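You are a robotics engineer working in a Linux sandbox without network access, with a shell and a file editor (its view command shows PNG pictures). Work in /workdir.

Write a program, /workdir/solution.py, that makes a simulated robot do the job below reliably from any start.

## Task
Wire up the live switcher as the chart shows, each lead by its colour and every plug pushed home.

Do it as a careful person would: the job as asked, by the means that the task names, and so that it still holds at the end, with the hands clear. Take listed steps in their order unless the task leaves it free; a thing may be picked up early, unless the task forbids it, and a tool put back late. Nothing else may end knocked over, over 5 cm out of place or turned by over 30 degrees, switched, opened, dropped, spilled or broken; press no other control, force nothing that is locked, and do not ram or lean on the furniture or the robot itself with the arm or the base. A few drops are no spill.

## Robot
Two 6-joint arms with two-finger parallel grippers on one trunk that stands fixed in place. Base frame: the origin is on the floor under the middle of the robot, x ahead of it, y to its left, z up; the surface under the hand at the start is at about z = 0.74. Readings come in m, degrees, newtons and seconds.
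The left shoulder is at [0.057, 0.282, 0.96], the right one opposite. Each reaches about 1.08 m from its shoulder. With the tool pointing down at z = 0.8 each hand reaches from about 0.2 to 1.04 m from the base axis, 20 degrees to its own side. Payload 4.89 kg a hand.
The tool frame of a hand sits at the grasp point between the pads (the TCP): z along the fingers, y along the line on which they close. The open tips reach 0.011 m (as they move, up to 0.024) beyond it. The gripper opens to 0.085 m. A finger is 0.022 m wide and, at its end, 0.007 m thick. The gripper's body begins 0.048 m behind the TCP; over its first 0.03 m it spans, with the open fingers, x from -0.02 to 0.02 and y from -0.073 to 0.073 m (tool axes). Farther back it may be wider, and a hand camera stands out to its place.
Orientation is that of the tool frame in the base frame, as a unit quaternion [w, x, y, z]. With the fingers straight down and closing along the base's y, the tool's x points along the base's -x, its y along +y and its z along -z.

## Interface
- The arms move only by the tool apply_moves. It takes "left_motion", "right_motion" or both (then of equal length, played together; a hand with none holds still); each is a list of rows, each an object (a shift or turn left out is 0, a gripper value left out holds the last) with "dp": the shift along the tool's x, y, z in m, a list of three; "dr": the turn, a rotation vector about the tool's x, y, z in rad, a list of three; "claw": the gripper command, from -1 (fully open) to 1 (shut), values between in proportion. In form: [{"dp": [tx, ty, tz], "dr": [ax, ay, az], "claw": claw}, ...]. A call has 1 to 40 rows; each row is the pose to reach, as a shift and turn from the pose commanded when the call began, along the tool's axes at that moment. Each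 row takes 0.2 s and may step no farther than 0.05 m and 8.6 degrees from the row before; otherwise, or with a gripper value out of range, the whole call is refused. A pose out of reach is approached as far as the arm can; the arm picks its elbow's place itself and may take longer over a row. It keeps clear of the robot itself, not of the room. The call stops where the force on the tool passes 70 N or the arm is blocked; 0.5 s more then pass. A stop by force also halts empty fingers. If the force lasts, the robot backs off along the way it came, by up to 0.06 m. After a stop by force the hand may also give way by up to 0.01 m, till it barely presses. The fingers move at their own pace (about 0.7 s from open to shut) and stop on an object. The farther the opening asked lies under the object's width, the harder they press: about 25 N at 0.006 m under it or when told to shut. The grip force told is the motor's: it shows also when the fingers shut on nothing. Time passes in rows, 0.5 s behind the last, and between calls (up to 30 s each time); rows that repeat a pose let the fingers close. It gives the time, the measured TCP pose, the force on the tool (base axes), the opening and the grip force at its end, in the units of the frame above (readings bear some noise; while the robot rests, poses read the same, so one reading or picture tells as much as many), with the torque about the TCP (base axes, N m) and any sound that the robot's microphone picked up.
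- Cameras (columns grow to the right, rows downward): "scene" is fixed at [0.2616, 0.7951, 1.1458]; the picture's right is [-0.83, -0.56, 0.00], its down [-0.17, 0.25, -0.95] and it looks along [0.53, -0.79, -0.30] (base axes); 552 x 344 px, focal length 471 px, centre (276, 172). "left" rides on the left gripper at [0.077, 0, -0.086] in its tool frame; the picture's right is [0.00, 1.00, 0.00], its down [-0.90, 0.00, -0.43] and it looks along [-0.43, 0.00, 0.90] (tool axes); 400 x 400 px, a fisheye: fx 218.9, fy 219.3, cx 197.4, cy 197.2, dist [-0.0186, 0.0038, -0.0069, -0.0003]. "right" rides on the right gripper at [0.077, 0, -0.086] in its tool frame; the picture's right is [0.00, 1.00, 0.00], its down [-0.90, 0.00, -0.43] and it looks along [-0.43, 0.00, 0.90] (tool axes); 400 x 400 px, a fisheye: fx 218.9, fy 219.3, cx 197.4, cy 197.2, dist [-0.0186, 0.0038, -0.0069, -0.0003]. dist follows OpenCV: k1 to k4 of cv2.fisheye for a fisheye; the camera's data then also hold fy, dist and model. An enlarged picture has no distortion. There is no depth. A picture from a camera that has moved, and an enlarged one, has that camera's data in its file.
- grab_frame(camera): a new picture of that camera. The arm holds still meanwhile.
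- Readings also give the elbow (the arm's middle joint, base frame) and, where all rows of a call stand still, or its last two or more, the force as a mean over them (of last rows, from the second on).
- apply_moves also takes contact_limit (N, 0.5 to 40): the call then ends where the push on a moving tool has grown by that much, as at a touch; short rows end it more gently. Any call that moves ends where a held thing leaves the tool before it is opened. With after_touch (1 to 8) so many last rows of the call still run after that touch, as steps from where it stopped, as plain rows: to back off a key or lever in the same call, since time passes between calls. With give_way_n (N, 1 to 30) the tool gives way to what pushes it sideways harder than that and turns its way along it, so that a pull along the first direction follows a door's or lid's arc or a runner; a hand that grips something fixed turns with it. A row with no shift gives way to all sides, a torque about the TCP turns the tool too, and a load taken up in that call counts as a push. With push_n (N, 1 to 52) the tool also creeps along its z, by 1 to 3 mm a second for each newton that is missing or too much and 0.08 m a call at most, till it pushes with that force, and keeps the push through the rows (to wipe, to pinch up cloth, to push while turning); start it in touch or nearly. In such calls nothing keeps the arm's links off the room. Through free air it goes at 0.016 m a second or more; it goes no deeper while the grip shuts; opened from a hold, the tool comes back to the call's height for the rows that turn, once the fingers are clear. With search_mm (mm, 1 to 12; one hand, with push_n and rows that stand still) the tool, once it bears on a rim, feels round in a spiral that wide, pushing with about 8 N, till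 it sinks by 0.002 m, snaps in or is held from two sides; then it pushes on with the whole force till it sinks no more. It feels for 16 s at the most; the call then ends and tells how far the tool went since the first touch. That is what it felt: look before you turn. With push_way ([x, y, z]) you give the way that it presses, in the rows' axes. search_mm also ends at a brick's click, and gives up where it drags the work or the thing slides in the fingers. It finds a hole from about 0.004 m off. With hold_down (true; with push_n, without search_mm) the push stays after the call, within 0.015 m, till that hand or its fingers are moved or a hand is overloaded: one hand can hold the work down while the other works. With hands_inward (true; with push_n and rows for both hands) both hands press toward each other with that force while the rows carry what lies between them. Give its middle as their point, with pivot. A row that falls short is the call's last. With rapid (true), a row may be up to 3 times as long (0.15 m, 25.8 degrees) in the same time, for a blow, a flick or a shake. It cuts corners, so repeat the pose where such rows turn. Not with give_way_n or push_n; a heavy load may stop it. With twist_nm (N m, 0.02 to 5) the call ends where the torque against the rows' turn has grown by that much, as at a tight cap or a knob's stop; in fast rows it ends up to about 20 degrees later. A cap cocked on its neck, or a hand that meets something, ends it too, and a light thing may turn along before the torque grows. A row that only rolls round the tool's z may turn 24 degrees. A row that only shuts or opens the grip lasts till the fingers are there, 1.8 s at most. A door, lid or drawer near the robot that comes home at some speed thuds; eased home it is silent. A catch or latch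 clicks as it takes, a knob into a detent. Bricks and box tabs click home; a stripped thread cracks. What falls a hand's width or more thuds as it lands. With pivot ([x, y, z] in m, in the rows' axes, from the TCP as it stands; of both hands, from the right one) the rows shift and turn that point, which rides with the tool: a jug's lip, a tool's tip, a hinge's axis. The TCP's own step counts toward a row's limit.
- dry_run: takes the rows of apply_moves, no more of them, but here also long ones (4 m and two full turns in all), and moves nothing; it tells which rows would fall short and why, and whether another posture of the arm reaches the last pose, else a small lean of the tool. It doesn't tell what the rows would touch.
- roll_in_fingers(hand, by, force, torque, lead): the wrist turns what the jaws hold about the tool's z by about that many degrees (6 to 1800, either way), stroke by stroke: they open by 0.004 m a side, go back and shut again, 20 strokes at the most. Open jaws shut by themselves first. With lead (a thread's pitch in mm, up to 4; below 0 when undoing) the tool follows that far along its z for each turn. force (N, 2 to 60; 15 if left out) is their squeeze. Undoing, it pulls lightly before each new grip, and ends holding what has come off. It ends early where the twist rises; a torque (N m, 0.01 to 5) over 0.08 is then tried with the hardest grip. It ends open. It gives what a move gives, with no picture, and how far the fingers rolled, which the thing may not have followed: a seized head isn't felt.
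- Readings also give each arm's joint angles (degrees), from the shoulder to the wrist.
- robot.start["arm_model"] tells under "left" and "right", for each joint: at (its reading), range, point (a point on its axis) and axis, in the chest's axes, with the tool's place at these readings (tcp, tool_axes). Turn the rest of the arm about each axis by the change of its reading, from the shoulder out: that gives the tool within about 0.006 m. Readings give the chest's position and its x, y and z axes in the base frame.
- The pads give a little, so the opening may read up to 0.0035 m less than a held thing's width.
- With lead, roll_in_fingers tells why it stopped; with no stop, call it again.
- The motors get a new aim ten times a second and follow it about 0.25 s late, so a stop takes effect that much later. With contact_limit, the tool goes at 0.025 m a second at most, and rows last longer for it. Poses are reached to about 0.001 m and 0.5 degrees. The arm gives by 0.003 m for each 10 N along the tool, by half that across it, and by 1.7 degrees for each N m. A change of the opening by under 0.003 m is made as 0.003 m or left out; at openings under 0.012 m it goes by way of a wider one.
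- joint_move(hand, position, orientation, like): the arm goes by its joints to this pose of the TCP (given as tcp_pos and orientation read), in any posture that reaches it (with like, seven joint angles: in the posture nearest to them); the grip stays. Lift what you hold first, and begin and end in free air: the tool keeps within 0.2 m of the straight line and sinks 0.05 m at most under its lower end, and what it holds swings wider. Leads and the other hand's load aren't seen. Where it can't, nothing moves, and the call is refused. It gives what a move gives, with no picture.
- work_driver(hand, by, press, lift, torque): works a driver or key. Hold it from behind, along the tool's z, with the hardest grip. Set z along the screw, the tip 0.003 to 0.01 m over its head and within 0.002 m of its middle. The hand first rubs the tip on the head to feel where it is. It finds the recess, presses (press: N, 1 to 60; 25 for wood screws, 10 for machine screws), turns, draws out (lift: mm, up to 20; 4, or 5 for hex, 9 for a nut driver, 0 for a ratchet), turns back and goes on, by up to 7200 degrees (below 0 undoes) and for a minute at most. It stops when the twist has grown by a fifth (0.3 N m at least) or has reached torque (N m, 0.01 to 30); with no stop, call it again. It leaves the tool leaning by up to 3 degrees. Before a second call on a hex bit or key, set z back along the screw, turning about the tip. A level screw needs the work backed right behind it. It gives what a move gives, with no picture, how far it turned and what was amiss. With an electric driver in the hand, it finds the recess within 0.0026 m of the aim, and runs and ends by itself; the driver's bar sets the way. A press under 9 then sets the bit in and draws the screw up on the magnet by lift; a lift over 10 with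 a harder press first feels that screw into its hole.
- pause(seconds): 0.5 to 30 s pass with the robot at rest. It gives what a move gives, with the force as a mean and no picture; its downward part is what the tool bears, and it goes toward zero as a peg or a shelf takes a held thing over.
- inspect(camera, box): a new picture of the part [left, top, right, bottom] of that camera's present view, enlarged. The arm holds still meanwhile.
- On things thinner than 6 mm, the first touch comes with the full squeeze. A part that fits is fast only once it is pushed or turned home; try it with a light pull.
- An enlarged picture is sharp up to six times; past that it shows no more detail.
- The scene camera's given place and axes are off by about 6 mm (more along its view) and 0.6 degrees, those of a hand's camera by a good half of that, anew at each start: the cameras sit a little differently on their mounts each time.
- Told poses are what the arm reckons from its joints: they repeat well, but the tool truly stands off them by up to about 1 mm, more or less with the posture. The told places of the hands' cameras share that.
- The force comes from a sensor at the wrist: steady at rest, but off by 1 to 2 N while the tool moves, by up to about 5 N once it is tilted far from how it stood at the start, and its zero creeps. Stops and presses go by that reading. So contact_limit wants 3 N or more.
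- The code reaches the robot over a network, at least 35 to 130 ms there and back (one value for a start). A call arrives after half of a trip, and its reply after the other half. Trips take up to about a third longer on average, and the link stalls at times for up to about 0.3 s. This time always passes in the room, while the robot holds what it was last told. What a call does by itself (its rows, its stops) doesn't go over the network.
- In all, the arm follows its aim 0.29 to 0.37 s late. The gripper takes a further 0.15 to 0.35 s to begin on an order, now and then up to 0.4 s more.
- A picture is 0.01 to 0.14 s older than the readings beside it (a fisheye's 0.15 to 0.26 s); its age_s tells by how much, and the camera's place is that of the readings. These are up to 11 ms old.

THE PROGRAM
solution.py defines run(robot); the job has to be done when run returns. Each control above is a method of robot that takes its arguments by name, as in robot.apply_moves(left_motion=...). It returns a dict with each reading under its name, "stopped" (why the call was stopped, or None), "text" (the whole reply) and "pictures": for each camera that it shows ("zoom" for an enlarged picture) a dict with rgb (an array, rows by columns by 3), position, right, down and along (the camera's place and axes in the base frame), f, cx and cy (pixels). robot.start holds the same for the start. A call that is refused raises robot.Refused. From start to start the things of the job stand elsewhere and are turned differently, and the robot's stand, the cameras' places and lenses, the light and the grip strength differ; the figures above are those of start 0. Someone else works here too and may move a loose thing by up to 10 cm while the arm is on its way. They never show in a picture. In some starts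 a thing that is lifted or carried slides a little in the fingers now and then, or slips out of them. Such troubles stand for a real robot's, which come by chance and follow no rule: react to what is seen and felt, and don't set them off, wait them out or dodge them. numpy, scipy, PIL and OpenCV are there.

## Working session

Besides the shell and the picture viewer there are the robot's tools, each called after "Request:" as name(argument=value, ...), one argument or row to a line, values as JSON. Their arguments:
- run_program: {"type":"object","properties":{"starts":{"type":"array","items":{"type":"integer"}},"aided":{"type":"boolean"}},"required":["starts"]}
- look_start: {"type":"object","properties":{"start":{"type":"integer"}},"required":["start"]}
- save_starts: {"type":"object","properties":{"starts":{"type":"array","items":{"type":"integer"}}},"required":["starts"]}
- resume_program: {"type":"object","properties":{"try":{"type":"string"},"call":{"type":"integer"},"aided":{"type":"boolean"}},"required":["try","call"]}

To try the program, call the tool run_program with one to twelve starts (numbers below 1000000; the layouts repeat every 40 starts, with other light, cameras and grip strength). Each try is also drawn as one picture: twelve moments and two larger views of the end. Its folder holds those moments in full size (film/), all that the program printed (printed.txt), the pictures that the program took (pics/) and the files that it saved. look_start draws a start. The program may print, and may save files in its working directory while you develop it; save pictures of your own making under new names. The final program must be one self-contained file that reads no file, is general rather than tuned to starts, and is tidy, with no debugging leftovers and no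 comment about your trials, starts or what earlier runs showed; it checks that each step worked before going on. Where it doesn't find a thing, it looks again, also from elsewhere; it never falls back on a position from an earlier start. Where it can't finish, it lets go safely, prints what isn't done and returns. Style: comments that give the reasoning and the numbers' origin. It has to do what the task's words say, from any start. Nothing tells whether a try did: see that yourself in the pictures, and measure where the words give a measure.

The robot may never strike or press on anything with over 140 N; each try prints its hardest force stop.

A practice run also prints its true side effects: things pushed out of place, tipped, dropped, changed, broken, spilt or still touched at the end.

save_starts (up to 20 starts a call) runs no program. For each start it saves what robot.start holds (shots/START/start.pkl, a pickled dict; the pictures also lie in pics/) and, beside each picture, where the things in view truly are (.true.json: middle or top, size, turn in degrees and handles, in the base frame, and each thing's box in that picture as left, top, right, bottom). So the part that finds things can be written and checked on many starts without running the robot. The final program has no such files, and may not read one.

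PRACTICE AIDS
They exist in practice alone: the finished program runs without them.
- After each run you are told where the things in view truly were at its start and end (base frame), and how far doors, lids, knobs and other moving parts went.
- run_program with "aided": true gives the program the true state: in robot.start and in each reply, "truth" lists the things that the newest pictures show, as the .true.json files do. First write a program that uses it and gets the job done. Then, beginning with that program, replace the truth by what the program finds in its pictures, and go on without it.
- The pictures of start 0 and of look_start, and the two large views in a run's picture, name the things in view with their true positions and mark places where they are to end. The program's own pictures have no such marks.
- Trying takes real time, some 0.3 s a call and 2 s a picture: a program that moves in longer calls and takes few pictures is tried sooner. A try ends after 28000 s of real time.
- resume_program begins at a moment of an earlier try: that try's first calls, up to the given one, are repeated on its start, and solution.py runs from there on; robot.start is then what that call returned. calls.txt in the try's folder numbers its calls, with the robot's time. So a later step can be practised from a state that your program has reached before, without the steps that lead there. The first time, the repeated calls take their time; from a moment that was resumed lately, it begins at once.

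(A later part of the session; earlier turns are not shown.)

```bash
cd /workdir && cat src/20_things.py src/30_sockets.py src/40_reading.py
```

```text
# ---------------------------------------------------------------- the kit

@dataclass(frozen=True)
class Kind:
    """Sizes (m) of one kind of plug and of its hole, as measured in enlarged pictures."""
    width: float
    height: float
    length: float       # of the coloured body; a plug's frame sits in its middle, x to the tip
    tip: float          # the metal part, which goes in whole
    hole: tuple
    round: bool = False

    @property
    def nose(self):
        return self.length / 2 + self.tip


HDMI = Kind(0.020, 0.012, 0.032, 0.009, (0.0152, 0.0057))
USB = Kind(0.017, 0.010, 0.032, 0.009, (0.0132, 0.0057))
JACK = Kind(0.014, 0.014, 0.033, 0.029, (0.00755, 0.00755), round=True)
BOOT = 0.010                    # the cone between a plug's body and its cord
CORD = 0.005                    # thick
DESK = 0.74                     # as told
SOCKET_HEIGHT = 0.040           # above the desk
SOCKET_PITCH = 0.042            # on the switcher

# The words that the kit can carry. Which socket goes to which, and by what colour, is read anew.
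PORTS = {"MIC": JACK, "PHONES": JACK, "CAM 1": HDMI, "CAM 2": HDMI, "OUT": HDMI, "USB": USB}
LABELS = [*PORTS, "IN"]
# A small device has one socket, in the middle of its face: (kind, label, width of the face).
DEVICES = {"CAMERA OUT": (HDMI, "OUT", 0.13), "MICROPHONE OUT": (JACK, "OUT", 0.085),
           "MONITOR IN": (HDMI, "IN", 0.13), "RECORDER USB": (USB, "USB", 0.10)}

# A lead's hue is its direction in the plane of (log red/green, log blue/green) once the desk's
# own colour is divided out: (direction, half width in degrees, least strength that counts).
HUES = {"yellow": (-76, 17, 0.30), "orange": (-44, 17, 0.38),
        "green": (-133, 32, 0.20), "blue": (125, 40, 0.17)}


def tint(rgb, desk_colour, colour):
    """How strongly each pixel has a lead's colour; 1 is the least that counts."""
    direction, half_width, least = HUES[colour]
    level = np.log(blur(rgb, 0.7) / desk_colour + 0.15)       # the offset quiets dark, noisy pixels
    red, blue = level[..., 0] - level[..., 1], level[..., 2] - level[..., 1]
    off = np.abs((np.degrees(np.arctan2(blue, red)) - direction + 180) % 360 - 180)
    return np.hypot(red, blue) / least * np.clip((half_width + 5 - off) / 10, 0, 1)


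def lead_tint(view, *colours):
    """1 where a pixel surely shows a lead of one of these colours, 0 where it doesn't."""
    strongest = np.max([tint(view.rgb, view.desk_colour, colour) for colour in colours], 0)
    return np.clip(2 * strongest - 1.5, 0, 1)


def ring(x, half_y, half_z, count=24):
    angle = np.linspace(0, 2 * np.pi, count, endpoint=False)
    return np.stack([np.full(count, x), half_y * np.cos(angle), half_z * np.sin(angle)], 1)


def body_points(kind):
    """Points whose hull is a plug's body. Its edges are rounded by about 1.6 mm."""
    rounding = 0.0016
    ball = rounding * np.vstack([ring(np.sin(a), np.cos(a), np.cos(a), 12) for a in np.radians(range(-90, 91, 30))])
    half = np.array([kind.length, kind.width, kind.height]) / 2 - rounding
    if kind.round:
        core = np.vstack([ring(side * half[0], half[1], half[2]) for side in (-1, 1)])
    else:
        core = grid([-1, 1], [-1, 1], [-1, 1]).reshape(-1, 3) * half
    return (core[:, None] + ball).reshape(-1, 3)


def boot_points(kind, margin=0.0):
    back = -kind.length / 2
    return np.vstack([ring(back, 0.004 + margin, 0.004 + margin),
                      ring(back - BOOT - 5 * margin, 0.003 + margin, 0.003 + margin)])


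def hull(view, pose, points):
    """The points on a convex part's outline, in the order that makes normals point outward."""
    pixels = view.project(pose(points)).astype(np.float32)
    return points[cv2.convexHull(pixels, returnPoints=False).ravel()]


def inside(pixels, polygon):
    polygon = polygon.astype(np.float32)
    return np.array([cv2.pointPolygonTest(polygon, (float(u), float(v)), False) > 0
                     for u, v in pixels])


def plug_outline(kind):
    """The outline of body and boot, without the stretches where one runs into the other."""
    body, boot, cord = body_points(kind), boot_points(kind), boot_points(kind, 0.0012)

    def outline(view, pose):
        def rim(part, cover):
            corners = hull(view, pose, part)
            points, normals = along_segments(view, pose, corners, np.roll(corners, -1, 0), 0.001)
            free = ~inside(view.project(pose(points)), view.project(pose(hull(view, pose, cover))))
            return points[free], normals[free]

        points, normals = rim(body, cord)
        more, more_normals = rim(boot, body * 1.1)
        flank = np.abs(more[:, 0] + kind.length / 2 + BOOT / 2) < 0.45 * BOOT
        return np.vstack([points, more[flank]]), np.vstack([normals, more_normals[flank]])

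    return outline


# ---------------------------------------------------------------- where a hand's camera sits

def pad_outline(gap):
    """The far edge and the tip edge of both pads' inner faces, in the open tool's frame."""
    starts, ends = [], []
    for side in (-1, 1):
        y = side * gap / 2
        for a, b in (([-0.011, y, -0.018], [-0.011, y, 0.006]), ([-0.006, y, 0.011], [0.006, y, 0.011])):
            starts.append(b if side < 0 else a)
            ends.append(a if side < 0 else b)
    return lambda view, pose: along_segments(view, pose, np.array(starts), np.array(ends), 0.0007)


def camera_offset(view, tool, gap):
    """The camera's true place less its told one (tool axes), from the dark pads over the desk."""
    darkness = -np.log(blur(view.rgb.mean(2), 0.8) + 40)
    outline = pad_outline(gap)
    points, normals = outline(view, tool)
    steps = np.arange(-0.013, 0.0131, 0.001)        # well over three times the mounts' stated scatter
    shifts = grid(steps, steps, steps).reshape(-1, 3)
    pixels = view.project(tool(points + shifts[:, None]))
    fall = sample(darkness, pixels - 2.5 * normals) - sample(darkness, pixels + 2.5 * normals)
    guess = tool * Pose(shifts[np.argmax(np.clip(fall, -0.2, 0.4).sum(1))])
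    found, share = fit_pose(view, -view.rgb.mean(2), outline, guess, [0.003] * 3 + [1e-6] * 3,
                            (0.001, 0.0006, 0.0004), 12)
    return -tool.inverse()(found.p), share


# ---------------------------------------------------------------- finding plugs and cords

CELL = 0.0015           # of the maps of the desk; about one pixel of a hand's camera at 0.3 m


def desk_map(view, height):
    """The places that a hand's camera overlooks, and which of them are in its picture."""
    places = grid(view.place[0] + np.arange(-0.15, 0.36, CELL),
                  view.place[1] + np.arange(-0.36, 0.36, CELL), [DESK + height])
    return places, view.shows(view.project(places))


def strip_mean(field, yaw, length, aside, width):
    """A map's mean over a strip that runs along `yaw`, `aside` of each cell."""
    along, across, _ = np.moveaxis(CELL * grid(np.arange(-18, 19), np.arange(-18, 19), [0]) @ turn("z", yaw), -1, 0)
    mask = np.float32((np.abs(along) < length / 2) & (np.abs(across - aside) < width / 2))
    return cv2.filter2D(np.float32(field), -1, mask / mask.sum())


def plug_spots(view, colour, kind):
    """Where a lead swells to a plug's size, with bare desk on both sides; the clearest first."""
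    places, shown = desk_map(view, kind.height / 2)
    lead = np.where(shown, np.clip(view.look_up(tint(view.rgb, view.desk_colour, colour), places) - 0.6, 0, 1), 1)
    score = 0.0
    for yaw in range(0, 180, 15):
        flanks = [strip_mean(lead, yaw, 0.9 * kind.length, side * 0.3 * kind.width, 0.004) for side in (-1, 1)]
        beside = [strip_mean(lead, yaw, 0.9 * kind.length, side * (kind.width / 2 + 0.008), 0.005) for side in (-1, 1)]
        score = np.maximum(score, np.minimum(*flanks) - np.maximum(*beside))
    score = blur(score, 1.0)
    peaks = (score == ndimage.maximum_filter(score, 25)) & (score > 0.5) & shown     # a cord scores 0.4
    return places[peaks][np.argsort(-score[peaks])]


def other_leads(view, colour):
    return lead_tint(view, *set(HUES) - {colour})


def cord_spots(view, colour, clear):
    """Stretches of a cord with no other lead in a strip `clear` wide, as poses with x along the cord."""
    places, shown = desk_map(view, CORD / 2)
    cord = np.where(shown, view.look_up(lead_tint(view, colour), places), 0)
    others = np.where(shown, view.look_up(other_leads(view, colour), places), 1)
    yaws = np.arange(-90, 90, 10)
    # Its own colour close beside means a plug's body; farther out, a loop.
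    beside = ((-0.012, 0.011), (-0.007, 0.004), (0.007, 0.004), (0.012, 0.011))
    scores = np.array([strip_mean(cord, yaw, 0.026, 0, 0.004) - 8 * strip_mean(others, yaw, 0.03, 0, clear)
                       - 2 * np.max([strip_mean(cord, yaw, 0.026, *strip) for strip in beside], 0) for yaw in yaws])
    score = blur(scores.max(0), 0.8)
    peaks = (score == ndimage.maximum_filter(score, 5)) & (score > 0.5)
    return [Pose(place, turn("z", yaw)) for place, yaw in zip(places[peaks], yaws[scores.argmax(0)[peaks]])]


def outline_contrast(view, coloured, outline, pose, shifts):
    """For each shift of a plug, how much more coloured the picture is inside its outline than outside."""
    points, normals = (part[::2] for part in outline(view, pose))
    pixels, band = view.project(pose(points) + shifts[:, None]), 0.0014 * view.scale(pose.p) * normals
    return np.mean(sample(coloured, pixels - band) - sample(coloured, pixels + band), 1)


def fit_plug(view, colour, kind, outline, guess, spread):
    """Refines a plug's pose. Edges are sought in a measure of colour that is linear in the light,
    so that blur doesn't move them, and capped, so that shading on the plug makes none."""
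    direction, level = np.radians(HUES[colour][0]), view.rgb / view.desk_colour
    chroma = level @ [np.cos(direction), -np.cos(direction) - np.sin(direction), np.sin(direction)]
    full = np.percentile(view.look_up(chroma, guess(0.6 * body_points(kind))), 70)
    if full < 0.03:
        return guess, 0.0
    return fit_pose(view, np.minimum(chroma / full, 0.7), outline, guess, spread,
                    (0.003, 0.002, 0.001, 0.0006, 0.0004), 0.08)


def find_plug(view, colour, kind, near, yaws=range(0, 360, 8)):
    """The pose of a plug within 0.012 m of a place, and the share of its outline that is seen."""
    coloured, outline, matches = blur(lead_tint(view, colour), 1.0), plug_outline(kind), []
    steps = np.arange(-0.012, 0.0121, 0.0015)
    shifts = grid(steps, steps, [0.0]).reshape(-1, 3)

    def corded(pose):           # which end is which: the colour goes on behind the body, not before it
        reach = kind.length / 2 + np.array([0.008, 0.012, 0.016])
        ends = view.look_up(coloured, pose(grid(np.r_[-reach, reach], [-0.002, 0, 0.002], [0.0]))).max(1)
        return ends[:3].mean() - ends[3:].mean()

    for yaw in yaws:
        pose = Pose(near, turn("z", yaw))
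        score = outline_contrast(view, coloured, outline, pose, shifts)
        pose = pose.shifted(shifts[score.argmax()])
        if score.max() > 0.3 and corded(pose) > -0.2:
            matches.append((score.max(), pose))
    guesses = [pose for _, pose in sorted(matches, key=lambda match: -match[0])[:3]]
    free = np.array([1, 1, 1, 1e-5 if kind.round else 1, 1, 1])     # a round plug's roll doesn't show
    fits = [fit_plug(view, colour, kind, outline, pose, free * [0.004, 0.004, 0.002, 0.1, 0.06, 0.15])
            for pose in guesses]
    best = max(fits, key=lambda fit: fit[1], default=(Pose(near), 0.0))
    if fits and best[1] < 0.75:     # it may hang on a cord, higher and aslant
        sight = (view.place - near) / (view.place - near)[2]
        for higher, roll, pitch in itertools.product((0.005, 0.012), (0,) if kind.round else (-0.5, 0, 0.5), (0, 0.3)):
            guess = guesses[0].shifted(higher * sight).nudged([0, 0, 0, roll, pitch, 0])
            pose, share = fit_plug(view, colour, kind, outline, guess, free * [0.005, 0.005, 0.005, 0.3, 0.2, 0.2])
            fits.append((pose, share - 0.1))
    return max(fits, key=lambda fit: fit[1], default=best)


def held_plug(view, colour, kind, tool, grasped):
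    """A plug's pose in the tool's frame. Between the pads it can only slide and tip."""
    def ends(view, pose):       # the flanks lie in the pads' shadow
        points, normals = whole(view, pose)
        lit = np.abs(points[:, 0]) > kind.length / 2 - 0.004
        return points[lit], normals[lit]

    def merit(fit):             # the distance from the camera shows least, so a slip has to be plain
        distance, angle = gap_between(start, fit[0])
        return fit[1] - 15 * distance - 0.01 * angle

    coloured, whole, start = blur(lead_tint(view, colour), 1.0), plug_outline(kind), tool * grasped
    spread = [0.003, 0.0007, 0.003, 1e-6 if kind.round else 0.01, 0.06, 0.015]
    fits = [fit_plug(view, colour, kind, ends, start, spread)]
    if fits[0][1] < 0.85:
        sight = (start.p - view.place) / np.linalg.norm(start.p - view.place)
        shifts = np.arange(-0.014, 0.0141, 0.0007)[:, None] * np.cross(sight, tool.R[:, 1])
        for tipped in np.radians(np.arange(-30, 31, 5)):
            for farther in (-0.004, 0, 0.004):
                guess = start.nudged([0, 0, 0, 0, tipped, 0]).shifted(farther * sight)
                guess = guess.shifted(shifts[outline_contrast(view, coloured, ends, guess, shifts).argmax()])
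                fits.append(fit_plug(view, colour, kind, ends, guess, spread))
    pose, share = max(fits, key=merit)
    return tool.inverse() * pose, share


# ---------------------------------------------------------------- finding sockets
# A socket's frame sits in the mouth of its hole, x pointing in.

def hole_rim(kind, grown=0.0):
    """Corners of a hole's rim, in order round it."""
    half_y, half_z = np.array(kind.hole) / 2 + grown
    if kind.round:
        return ring(0.0, half_y, half_z, 16)
    return np.array([[0, half_y, half_z], [0, -half_y, half_z], [0, -half_y, -half_z], [0, half_y, -half_z]])


def hole_outline(kind):
    rim = hole_rim(kind)
    return lambda view, pose: along_segments(view, pose, rim, np.roll(rim, -1, 0), 0.0007)


def hole_contrast(view, kind, places, yaw=0.0):
    """How much lighter (log) than the hole each half of the plate is, if a socket were at each place."""
    light = np.log(blur(view.rgb.mean(2), max(0.6, 0.0005 * view.scale(places.reshape(-1, 3).mean(0)))) + 8)

    def levels(points):
        return view.look_up(light, places[..., None, :] + points @ turn("z", yaw).T)

    hole = levels(np.vstack([hole_rim(kind, -0.0018), [0, 0, 0]])).max(-1)
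    frame = hole_rim(kind, 0.0026)
    frame = frame if kind.round else np.vstack([frame, (frame + np.roll(frame, 1, 0)) / 2])
    return np.array([levels(frame[side * frame[:, 1] > -1e-6]).min(-1) - hole for side in (-1, 1)])


def socket_spots(view):
    """Dark holes in light plates at socket height: (contrast, place, kind), the clearest first."""
    places = grid(view.place[0] + np.arange(0.14, 0.5, 0.0015),
                  view.place[1] + np.arange(-0.15, 0.15, 0.001), [DESK + SOCKET_HEIGHT])
    kinds = (HDMI, JACK)                # at this distance a USB hole looks like an HDMI one
    contrasts = np.array([hole_contrast(view, kind, places).min(0) for kind in kinds])
    best = contrasts.max(0) * view.shows(view.project(places))
    peaks = (best == ndimage.maximum_filter(best, 19)) & (best > 0.15)
    spots = zip(best[peaks], places[peaks], [kinds[k] for k in contrasts.argmax(0)[peaks]])
    return sorted(spots, key=lambda spot: -spot[0])


def face_yaw(view, place):
    """The turn of a device's face: that at which its level edges line up best."""
    light = np.log(blur(view.rgb.mean(2), 0.8) + 20)
    face = grid([0.0], np.arange(-0.034, 0.0341, 0.001), np.arange(-SOCKET_HEIGHT - 0.004, 0.034, 0.0004))
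    yaws = np.arange(-30, 30.1, 0.5)
    sharpness = [np.sum(np.diff(view.look_up(light, Pose(place, turn("z", yaw))(face)).mean(0)) ** 2)
                 for yaw in yaws]
    return yaws[np.argmax(ndimage.gaussian_filter1d(sharpness, 1.5))]


def fit_socket(view, kind, guess, within):
    """The pose of the socket near a guess, and the share of its rim that is seen there."""
    steps = np.arange(-within, within + 1e-4, 0.0007)
    places = guess(grid(1.5 * steps, steps, [0.0]))
    halves = hole_contrast(view, kind, places, guess.yaw)
    contrast = 0.7 * halves.max(0) + 0.3 * halves.min(0)        # a finger may hide one side
    if contrast.max() < 0.1:
        return guess, 0.0
    guess = Pose(places.reshape(-1, 3)[contrast.argmax()], guess.R)
    light = view.rgb.mean(2)
    plate = np.median(view.look_up(light, guess(hole_rim(kind, 0.0026))))
    return fit_pose(view, -np.minimum(light / plate, 1.2), hole_outline(kind), guess,
                    [0.005, 0.005, 1e-6, 1e-6, 1e-6, 1e-6], (0.0015, 0.001, 0.0006), 0.06)


# ---------------------------------------------------------------- reading labels and the chart

def line_of_text(ink, width=None):
    """Crops writing (1 on 0) to its extent and scales it to 14 pixels in height."""
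    per_row = (ink > 0.5).sum(1)
    runs, _ = ndimage.label(per_row > 0.12 * per_row.max())
    rows = runs == 1 + np.bincount(runs, per_row)[1:].argmax()
    columns = np.flatnonzero((ink[rows] > 0.5).any(0))
    ink = ink[rows, columns[0]:columns[-1] + 1]
    width = width or max(8, round(14 * ink.shape[1] / ink.shape[0]))
    ink = blur(cv2.resize(ink, (width, 14), interpolation=cv2.INTER_AREA), 0.8)
    return (ink - ink.mean()) / (ink.std() + 1e-6)


def unlikeness(seen, phrase):
    """Mean squared difference from the phrase in plain strokes, whose letters may stretch."""
    canvas = np.zeros((70, 45 * len(phrase)), np.uint8)
    cv2.putText(canvas, phrase, (8, 55), cv2.FONT_HERSHEY_SIMPLEX, 1.6, 255, 4, cv2.LINE_AA)
    drawn = line_of_text(canvas.astype(np.float32) / 255, seen.shape[1])
    costs = np.mean((seen.T[:, None] - drawn.T) ** 2, -1)
    best = np.r_[costs[0, :2], np.full(len(costs) - 2, np.inf)]
    for column in costs[1:]:        # each column seen moves on by one drawn column, or by 0 or 2 at a price
        earlier = np.r_[np.inf, np.inf, best]
        best = column + np.min([earlier[1:-1], earlier[2:] + 0.1, earlier[:-2] + 0.1], 0)
    return best[-2:].min() / len(costs)


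def read(patch, phrases):
    """Which of the phrases a patch of one line of print shows, or None."""
    ground = np.median(np.r_[patch[0], patch[-1], patch[:, 0], patch[:, -1]])
    ink = np.abs(patch - ground)
    ink = np.clip(ink / (np.percentile(ink, 95) + 1e-6), 0, 1).astype(np.float32)
    if not (ink > 0.5).any():
        return None
    seen = line_of_text(ink)
    (first, phrase), (second, _) = sorted((unlikeness(seen, phrase), phrase) for phrase in phrases)[:2]
    return phrase if first < 0.7 and second > 1.08 * first else None


def read_label(view, socket):
    """The word between a socket's plate and the top of its device."""
    face = grid([0.0], np.arange(0.0205, -0.0205, -0.0003), np.arange(0.0275, 0.0105, -0.0003))
    return read(view.look_up(view.rgb[..., 1], socket(face)).T, LABELS)


def sheet(view, pose, half_width, half_height, cell):
    """A picture redrawn as seen from straight before a pose's y-z plane, and each pixel's place."""
    places = pose(grid([0.0], -np.arange(-half_width, half_width, cell),
                       -np.arange(-half_height, half_height, cell)).swapaxes(0, 1))
    return view.look_up(view.rgb, places), places


def paper_tint(rgb, colour):
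    paper = cv2.dilate(blur(rgb, 1.5), np.ones((25, 25), np.uint8))
    return tint(rgb, blur(paper, 6) + 1, colour)


def chart_bar(view, board, colour):
    """The middle of the line of this colour that is 0.09 m long and 0.007 m thick."""
    rgb, places = sheet(view, board, 0.28, 0.14, 0.0018)
    lines = cv2.blur(np.minimum(paper_tint(rgb, colour), 4), (51, 3))
    score = lines - np.maximum(np.roll(lines, 6, 0), np.roll(lines, -6, 0))
    return Pose(places.reshape(-1, 3)[score.argmax()], board.R)


def read_box(view, box, colour, phrases):
    """The text inside a frame of this colour (0.15 by 0.04 m), or None if that isn't seen whole."""
    rgb, _ = sheet(view, box, 0.11, 0.045, 0.0006)
    for least in (0.7, 0.45, 0.25):     # blur pales a thin line
        frame = ndimage.binary_dilation(paper_tint(rgb, colour) > least, np.ones((3, 3)))
        areas, _ = ndimage.label(ndimage.binary_fill_holes(frame) & ~frame)
        sizes = np.bincount(areas.ravel(), minlength=2)[1:]
        if sizes.max() > 9000:          # well over half of a box
            break
    else:
        return None
    pixels = np.argwhere(areas == 1 + sizes.argmax())[:, ::-1]
    corners = [pixels[np.argmax(pixels @ way)] for way in ([-1, -1], [1, -1], [1, 1], [-1, 1])]
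    flatten = cv2.getPerspectiveTransform(np.float32(corners), np.float32([[-2, -6], [302, -6], [302, 76], [-2, 76]]))
    return read(cv2.warpPerspective(rgb.mean(2), flatten, (300, 70)), phrases)
```

View /workdir/runs/031_start8/film.png

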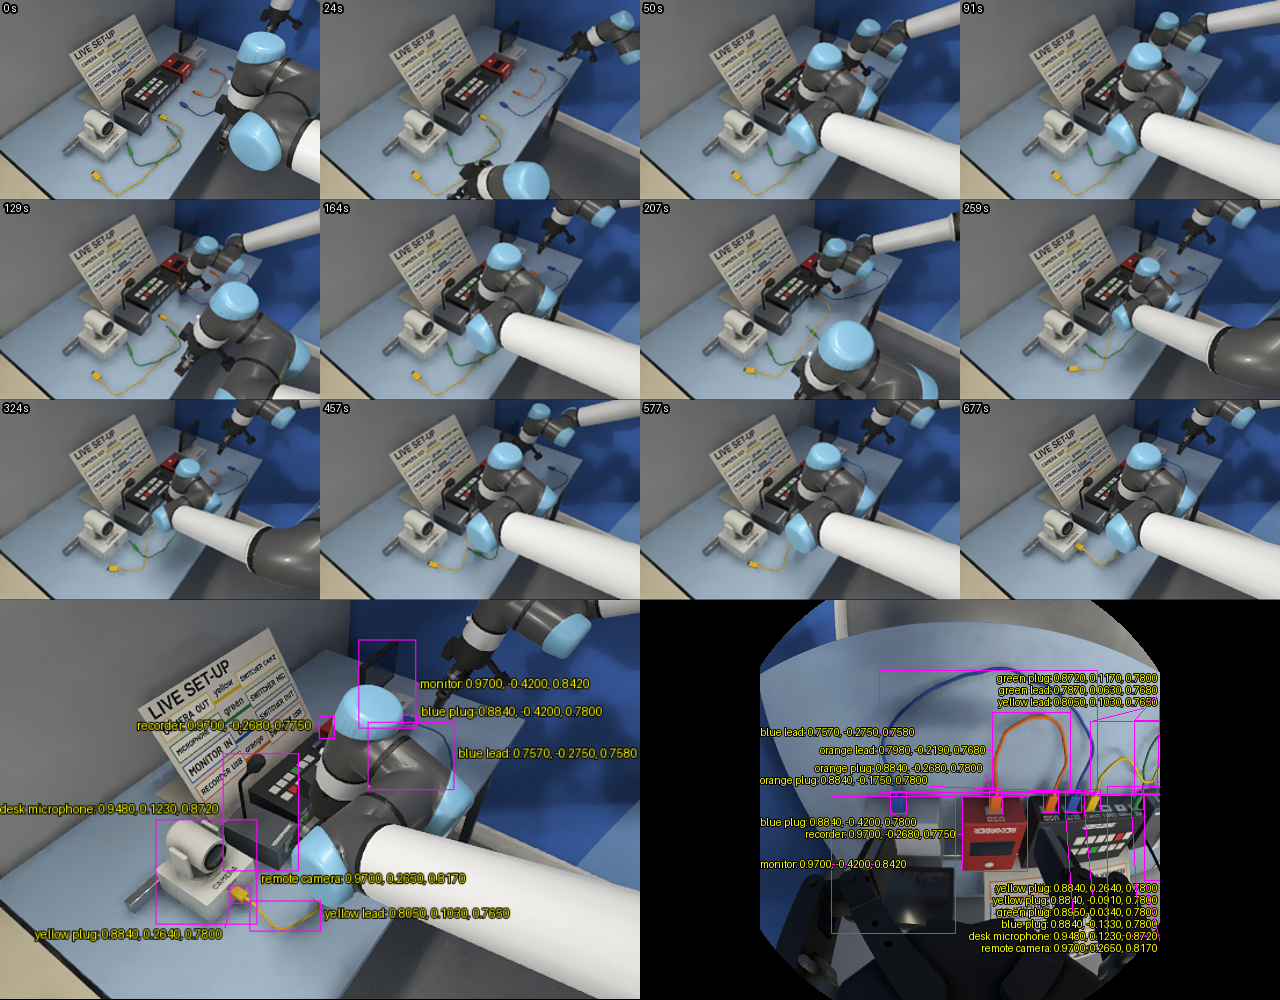

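```bash
cd /workdir && grep -n -B14 -A3 'TROUBLE' runs/031_start8/log.txt | cut -c1-220 | head -60; echo; grep -n -B14 -A3 'TROUBLE' runs/031_start2008/log.txt | cut -c1-220 | head -80
```

```text
28-[119 t=160] CHOOSE yellow SWITCHER CAM 2 (0.8478 0.0217 0.7439) y-0.5 p0.4 r0.4
29-[126 t=182]   pinched right 1.2 above, gap 0.02 (0.8411 0.0246 0.7665) y179.5 p15.1 r-179.9
30-[129 t=196]   held 0.97 mid (0.8450 -0.0884 0.7813) y0.4 p0.8 r0.1 chg [-0.1 -0.   0.8] 1deg TRUE [0.844, -0.089, 0.782] y0 tilt89
31-[129 t=196]   socket 0.95 (0.9006 -0.0912 0.7800) y-0.0 chg [ 0.1 -2.6 -0. ]
32-[132 t=197]   held 0.96 mid (0.8528 -0.0916 0.7794) y-0.1 p0.1 r0.0 chg [-0.2 -0.   0.8] 1deg TRUE [0.852, -0.092, 0.78] y0 tilt90
33-[132 t=197]   socket 1.00 (0.9008 -0.0912 0.7800) y0.0 chg [ 0.2  0.1 -0. ]
34-[135 t=204]   touch [ 0.4 -0.7 -0.5]
35-[138 t=209]   touch [ 2.6  0.4 -0.7]
36-[139 t=212]   call {'push_n': 20} [0.8785, -0.0912, 0.8007] [-20.7, -2.7, 2.6] None ['heard: snap']
37-[139 t=212]   PLUGGED SWITCHER CAM 2 (0.9011 -0.0912 0.7800) [10.7 -0.1 -0.5] 0.8deg
38-[152 t=231] survey y 0.859 0.345 22; o 0.809 -0.389 -18; g 0.852 0.241 -29, 0.766 0.067 -16; b 0.743 -0.482 1
39-[152 t=231] CHOOSE green SWITCHER MIC (0.7658 0.0671 0.7469) y-15.5 p-0.7 r-0.0
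40-[159 t=249]   pinched left 6.7 above, gap 0.014 (0.7577 0.0696 0.7720) y164.1 p15.3 r-179.8
41-[164 t=259]   held 0.52 mid (0.8316 0.0346 0.7800) y0.7 p-0.7 r0.4 chg [0.5 0.1 0.5] 1deg TRUE [0.833, 0.033, 0.777] y-2 tilt81
42:[164 t=259] TROUBLE the green plug doesn't sit squarely between the fingers
43-[188 t=290] sockets CAMERA OUT 0.893 0.262 1; MICROPHONE OUT 0.865 0.117 5; sw PHONES 0.898 -0.008 1; sw MIC 0.897 0.034 1; sw CAM 2 0.901 -0.091 0; sw CAM 1 0.901 -0.047 0; sw OUT 0.901 -0.133 0; sw USB 0.901 -0.175 
44-[199 t=298] survey y 0.854 0.334 30; o 0.809 -0.389 -18; g 0.763 0.030 -7, 0.835 0.218 -14; b 0.743 -0.482 1
45-[199 t=298] CHOOSE green SWITCHER MIC (0.7626 0.0296 0.7464) y-7.0 p-0.3 r-0.0

26-[105 t=144]   PLUGGED SWITCHER OUT (0.9000 -0.1338 0.7800) [11.1  0.5 -0.2] 0.9deg
27-[119 t=159] survey y 0.846 0.024 -2, 0.887 0.393 -7; o 0.808 -0.393 -19; g 0.853 0.244 -34, 0.765 0.071 -20; b 0.740 -0.484 1
28-[119 t=159] CHOOSE yellow SWITCHER CAM 2 (0.8456 0.0244 0.7440) y-1.5 p1.5 r-0.1
29-[129 t=185]   pinched right 0.9 above, gap 0.0199 (0.8406 0.0232 0.7662) y178.9 p15.1 r-179.9
30-[131 t=198]   held 0.93 mid (0.8424 -0.0927 0.7808) y0.2 p0.1 r0.1 chg [-0.9  0.   0.9] 0deg TRUE [0.842, -0.093, 0.781] y0 tilt91
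31-[131 t=198]   socket 0.97 (0.8994 -0.0920 0.7800) y0.0 chg [ 1.7  1.  -0. ]
32-[134 t=200]   held 0.94 mid (0.8515 -0.0924 0.7793) y0.2 p0.1 r0.1 chg [-0.8  0.   0.8] 0deg TRUE [0.851, -0.092, 0.78] y0 tilt91
33-[134 t=200]   socket 0.95 (0.8992 -0.0920 0.7800) y0.0 chg [-0.1  0.  -0. ]
34-[137 t=206]   touch [ 1.1 -0.1 -0.8]
35-[140 t=211]   touch [ 2.5  0.3 -0.5]
36-[141 t=214]   call {'push_n': 20} [0.878, -0.0917, 0.8002] [-17.1, -2.1, 0.8] None ['heard: snap']
37-[141 t=214]   PLUGGED SWITCHER CAM 2 (0.9004 -0.0917 0.7800) [11.   0.3 -0.2] 1.1deg
38-[156 t=233] survey y 0.860 0.346 23; o 0.808 -0.393 -19; g 0.853 0.242 -28, 0.765 0.069 -14; b 0.740 -0.484 1
39-[156 t=233] CHOOSE green SWITCHER MIC (0.7651 0.0686 0.7470) y-13.6 p-1.3 r0.1
40:[161 t=247] TROUBLE the fingers met something 0.012 m above the desk
41-[182 t=269] sockets sw PHONES 0.895 -0.005 -0; CAMERA OUT 0.897 0.265 -1; MICROPHONE OUT 0.865 0.118 4; sw MIC 0.895 0.037 -0; sw OUT 0.900 -0.134 0; sw CAM 2 0.900 -0.092 0; sw CAM 1 0.897 -0.051 0; sw USB 0.902 -0.1
42-[191 t=276] survey y 0.859 0.345 22; o 0.808 -0.393 -19; g 0.853 0.242 -28, 0.765 0.067 -15; b 0.740 -0.484 1
43-[191 t=276] CHOOSE green SWITCHER MIC (0.7648 0.0675 0.7474) y-14.7 p-0.9 r-0.0
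44-[197 t=294]   pinched left 7.8 above, gap 0.0132 (0.7598 0.0698 0.7731) y164.4 p15.4 r179.9
45-[198 t=295]   call {'contact_limit': 6} [0.7598, 0.0692, 0.7793] [0.6, 0.4, 3.6] stopped in row 1 (left hand): the force on the tool changed by as much as was asked; the commanded pose now li []
46:[198 t=295] TROUBLE the left hand was stopped in row 1 (left hand): the force on the tool changed by as much as was asked
47-[220 t=321] sockets sw PHONES 0.895 -0.005 -0; CAMERA OUT 0.896 0.265 -0; MICROPHONE OUT 0.865 0.118 4; sw MIC 0.895 0.036 -0; sw OUT 0.900 -0.134 0; sw CAM 2 0.900 -0.092 0; sw CAM 1 0.898 -0.051 0; sw USB 0.902 -0.1
48-[229 t=328] survey y 0.856 0.338 23; o 0.808 -0.393 -19; g 0.853 0.243 -32, 0.760 0.063 -25; b 0.740 -0.484 1
49-[229 t=328] CHOOSE green SWITCHER MIC (0.7599 0.0627 0.7472) y-25.3 p-1.2 r0.0
```

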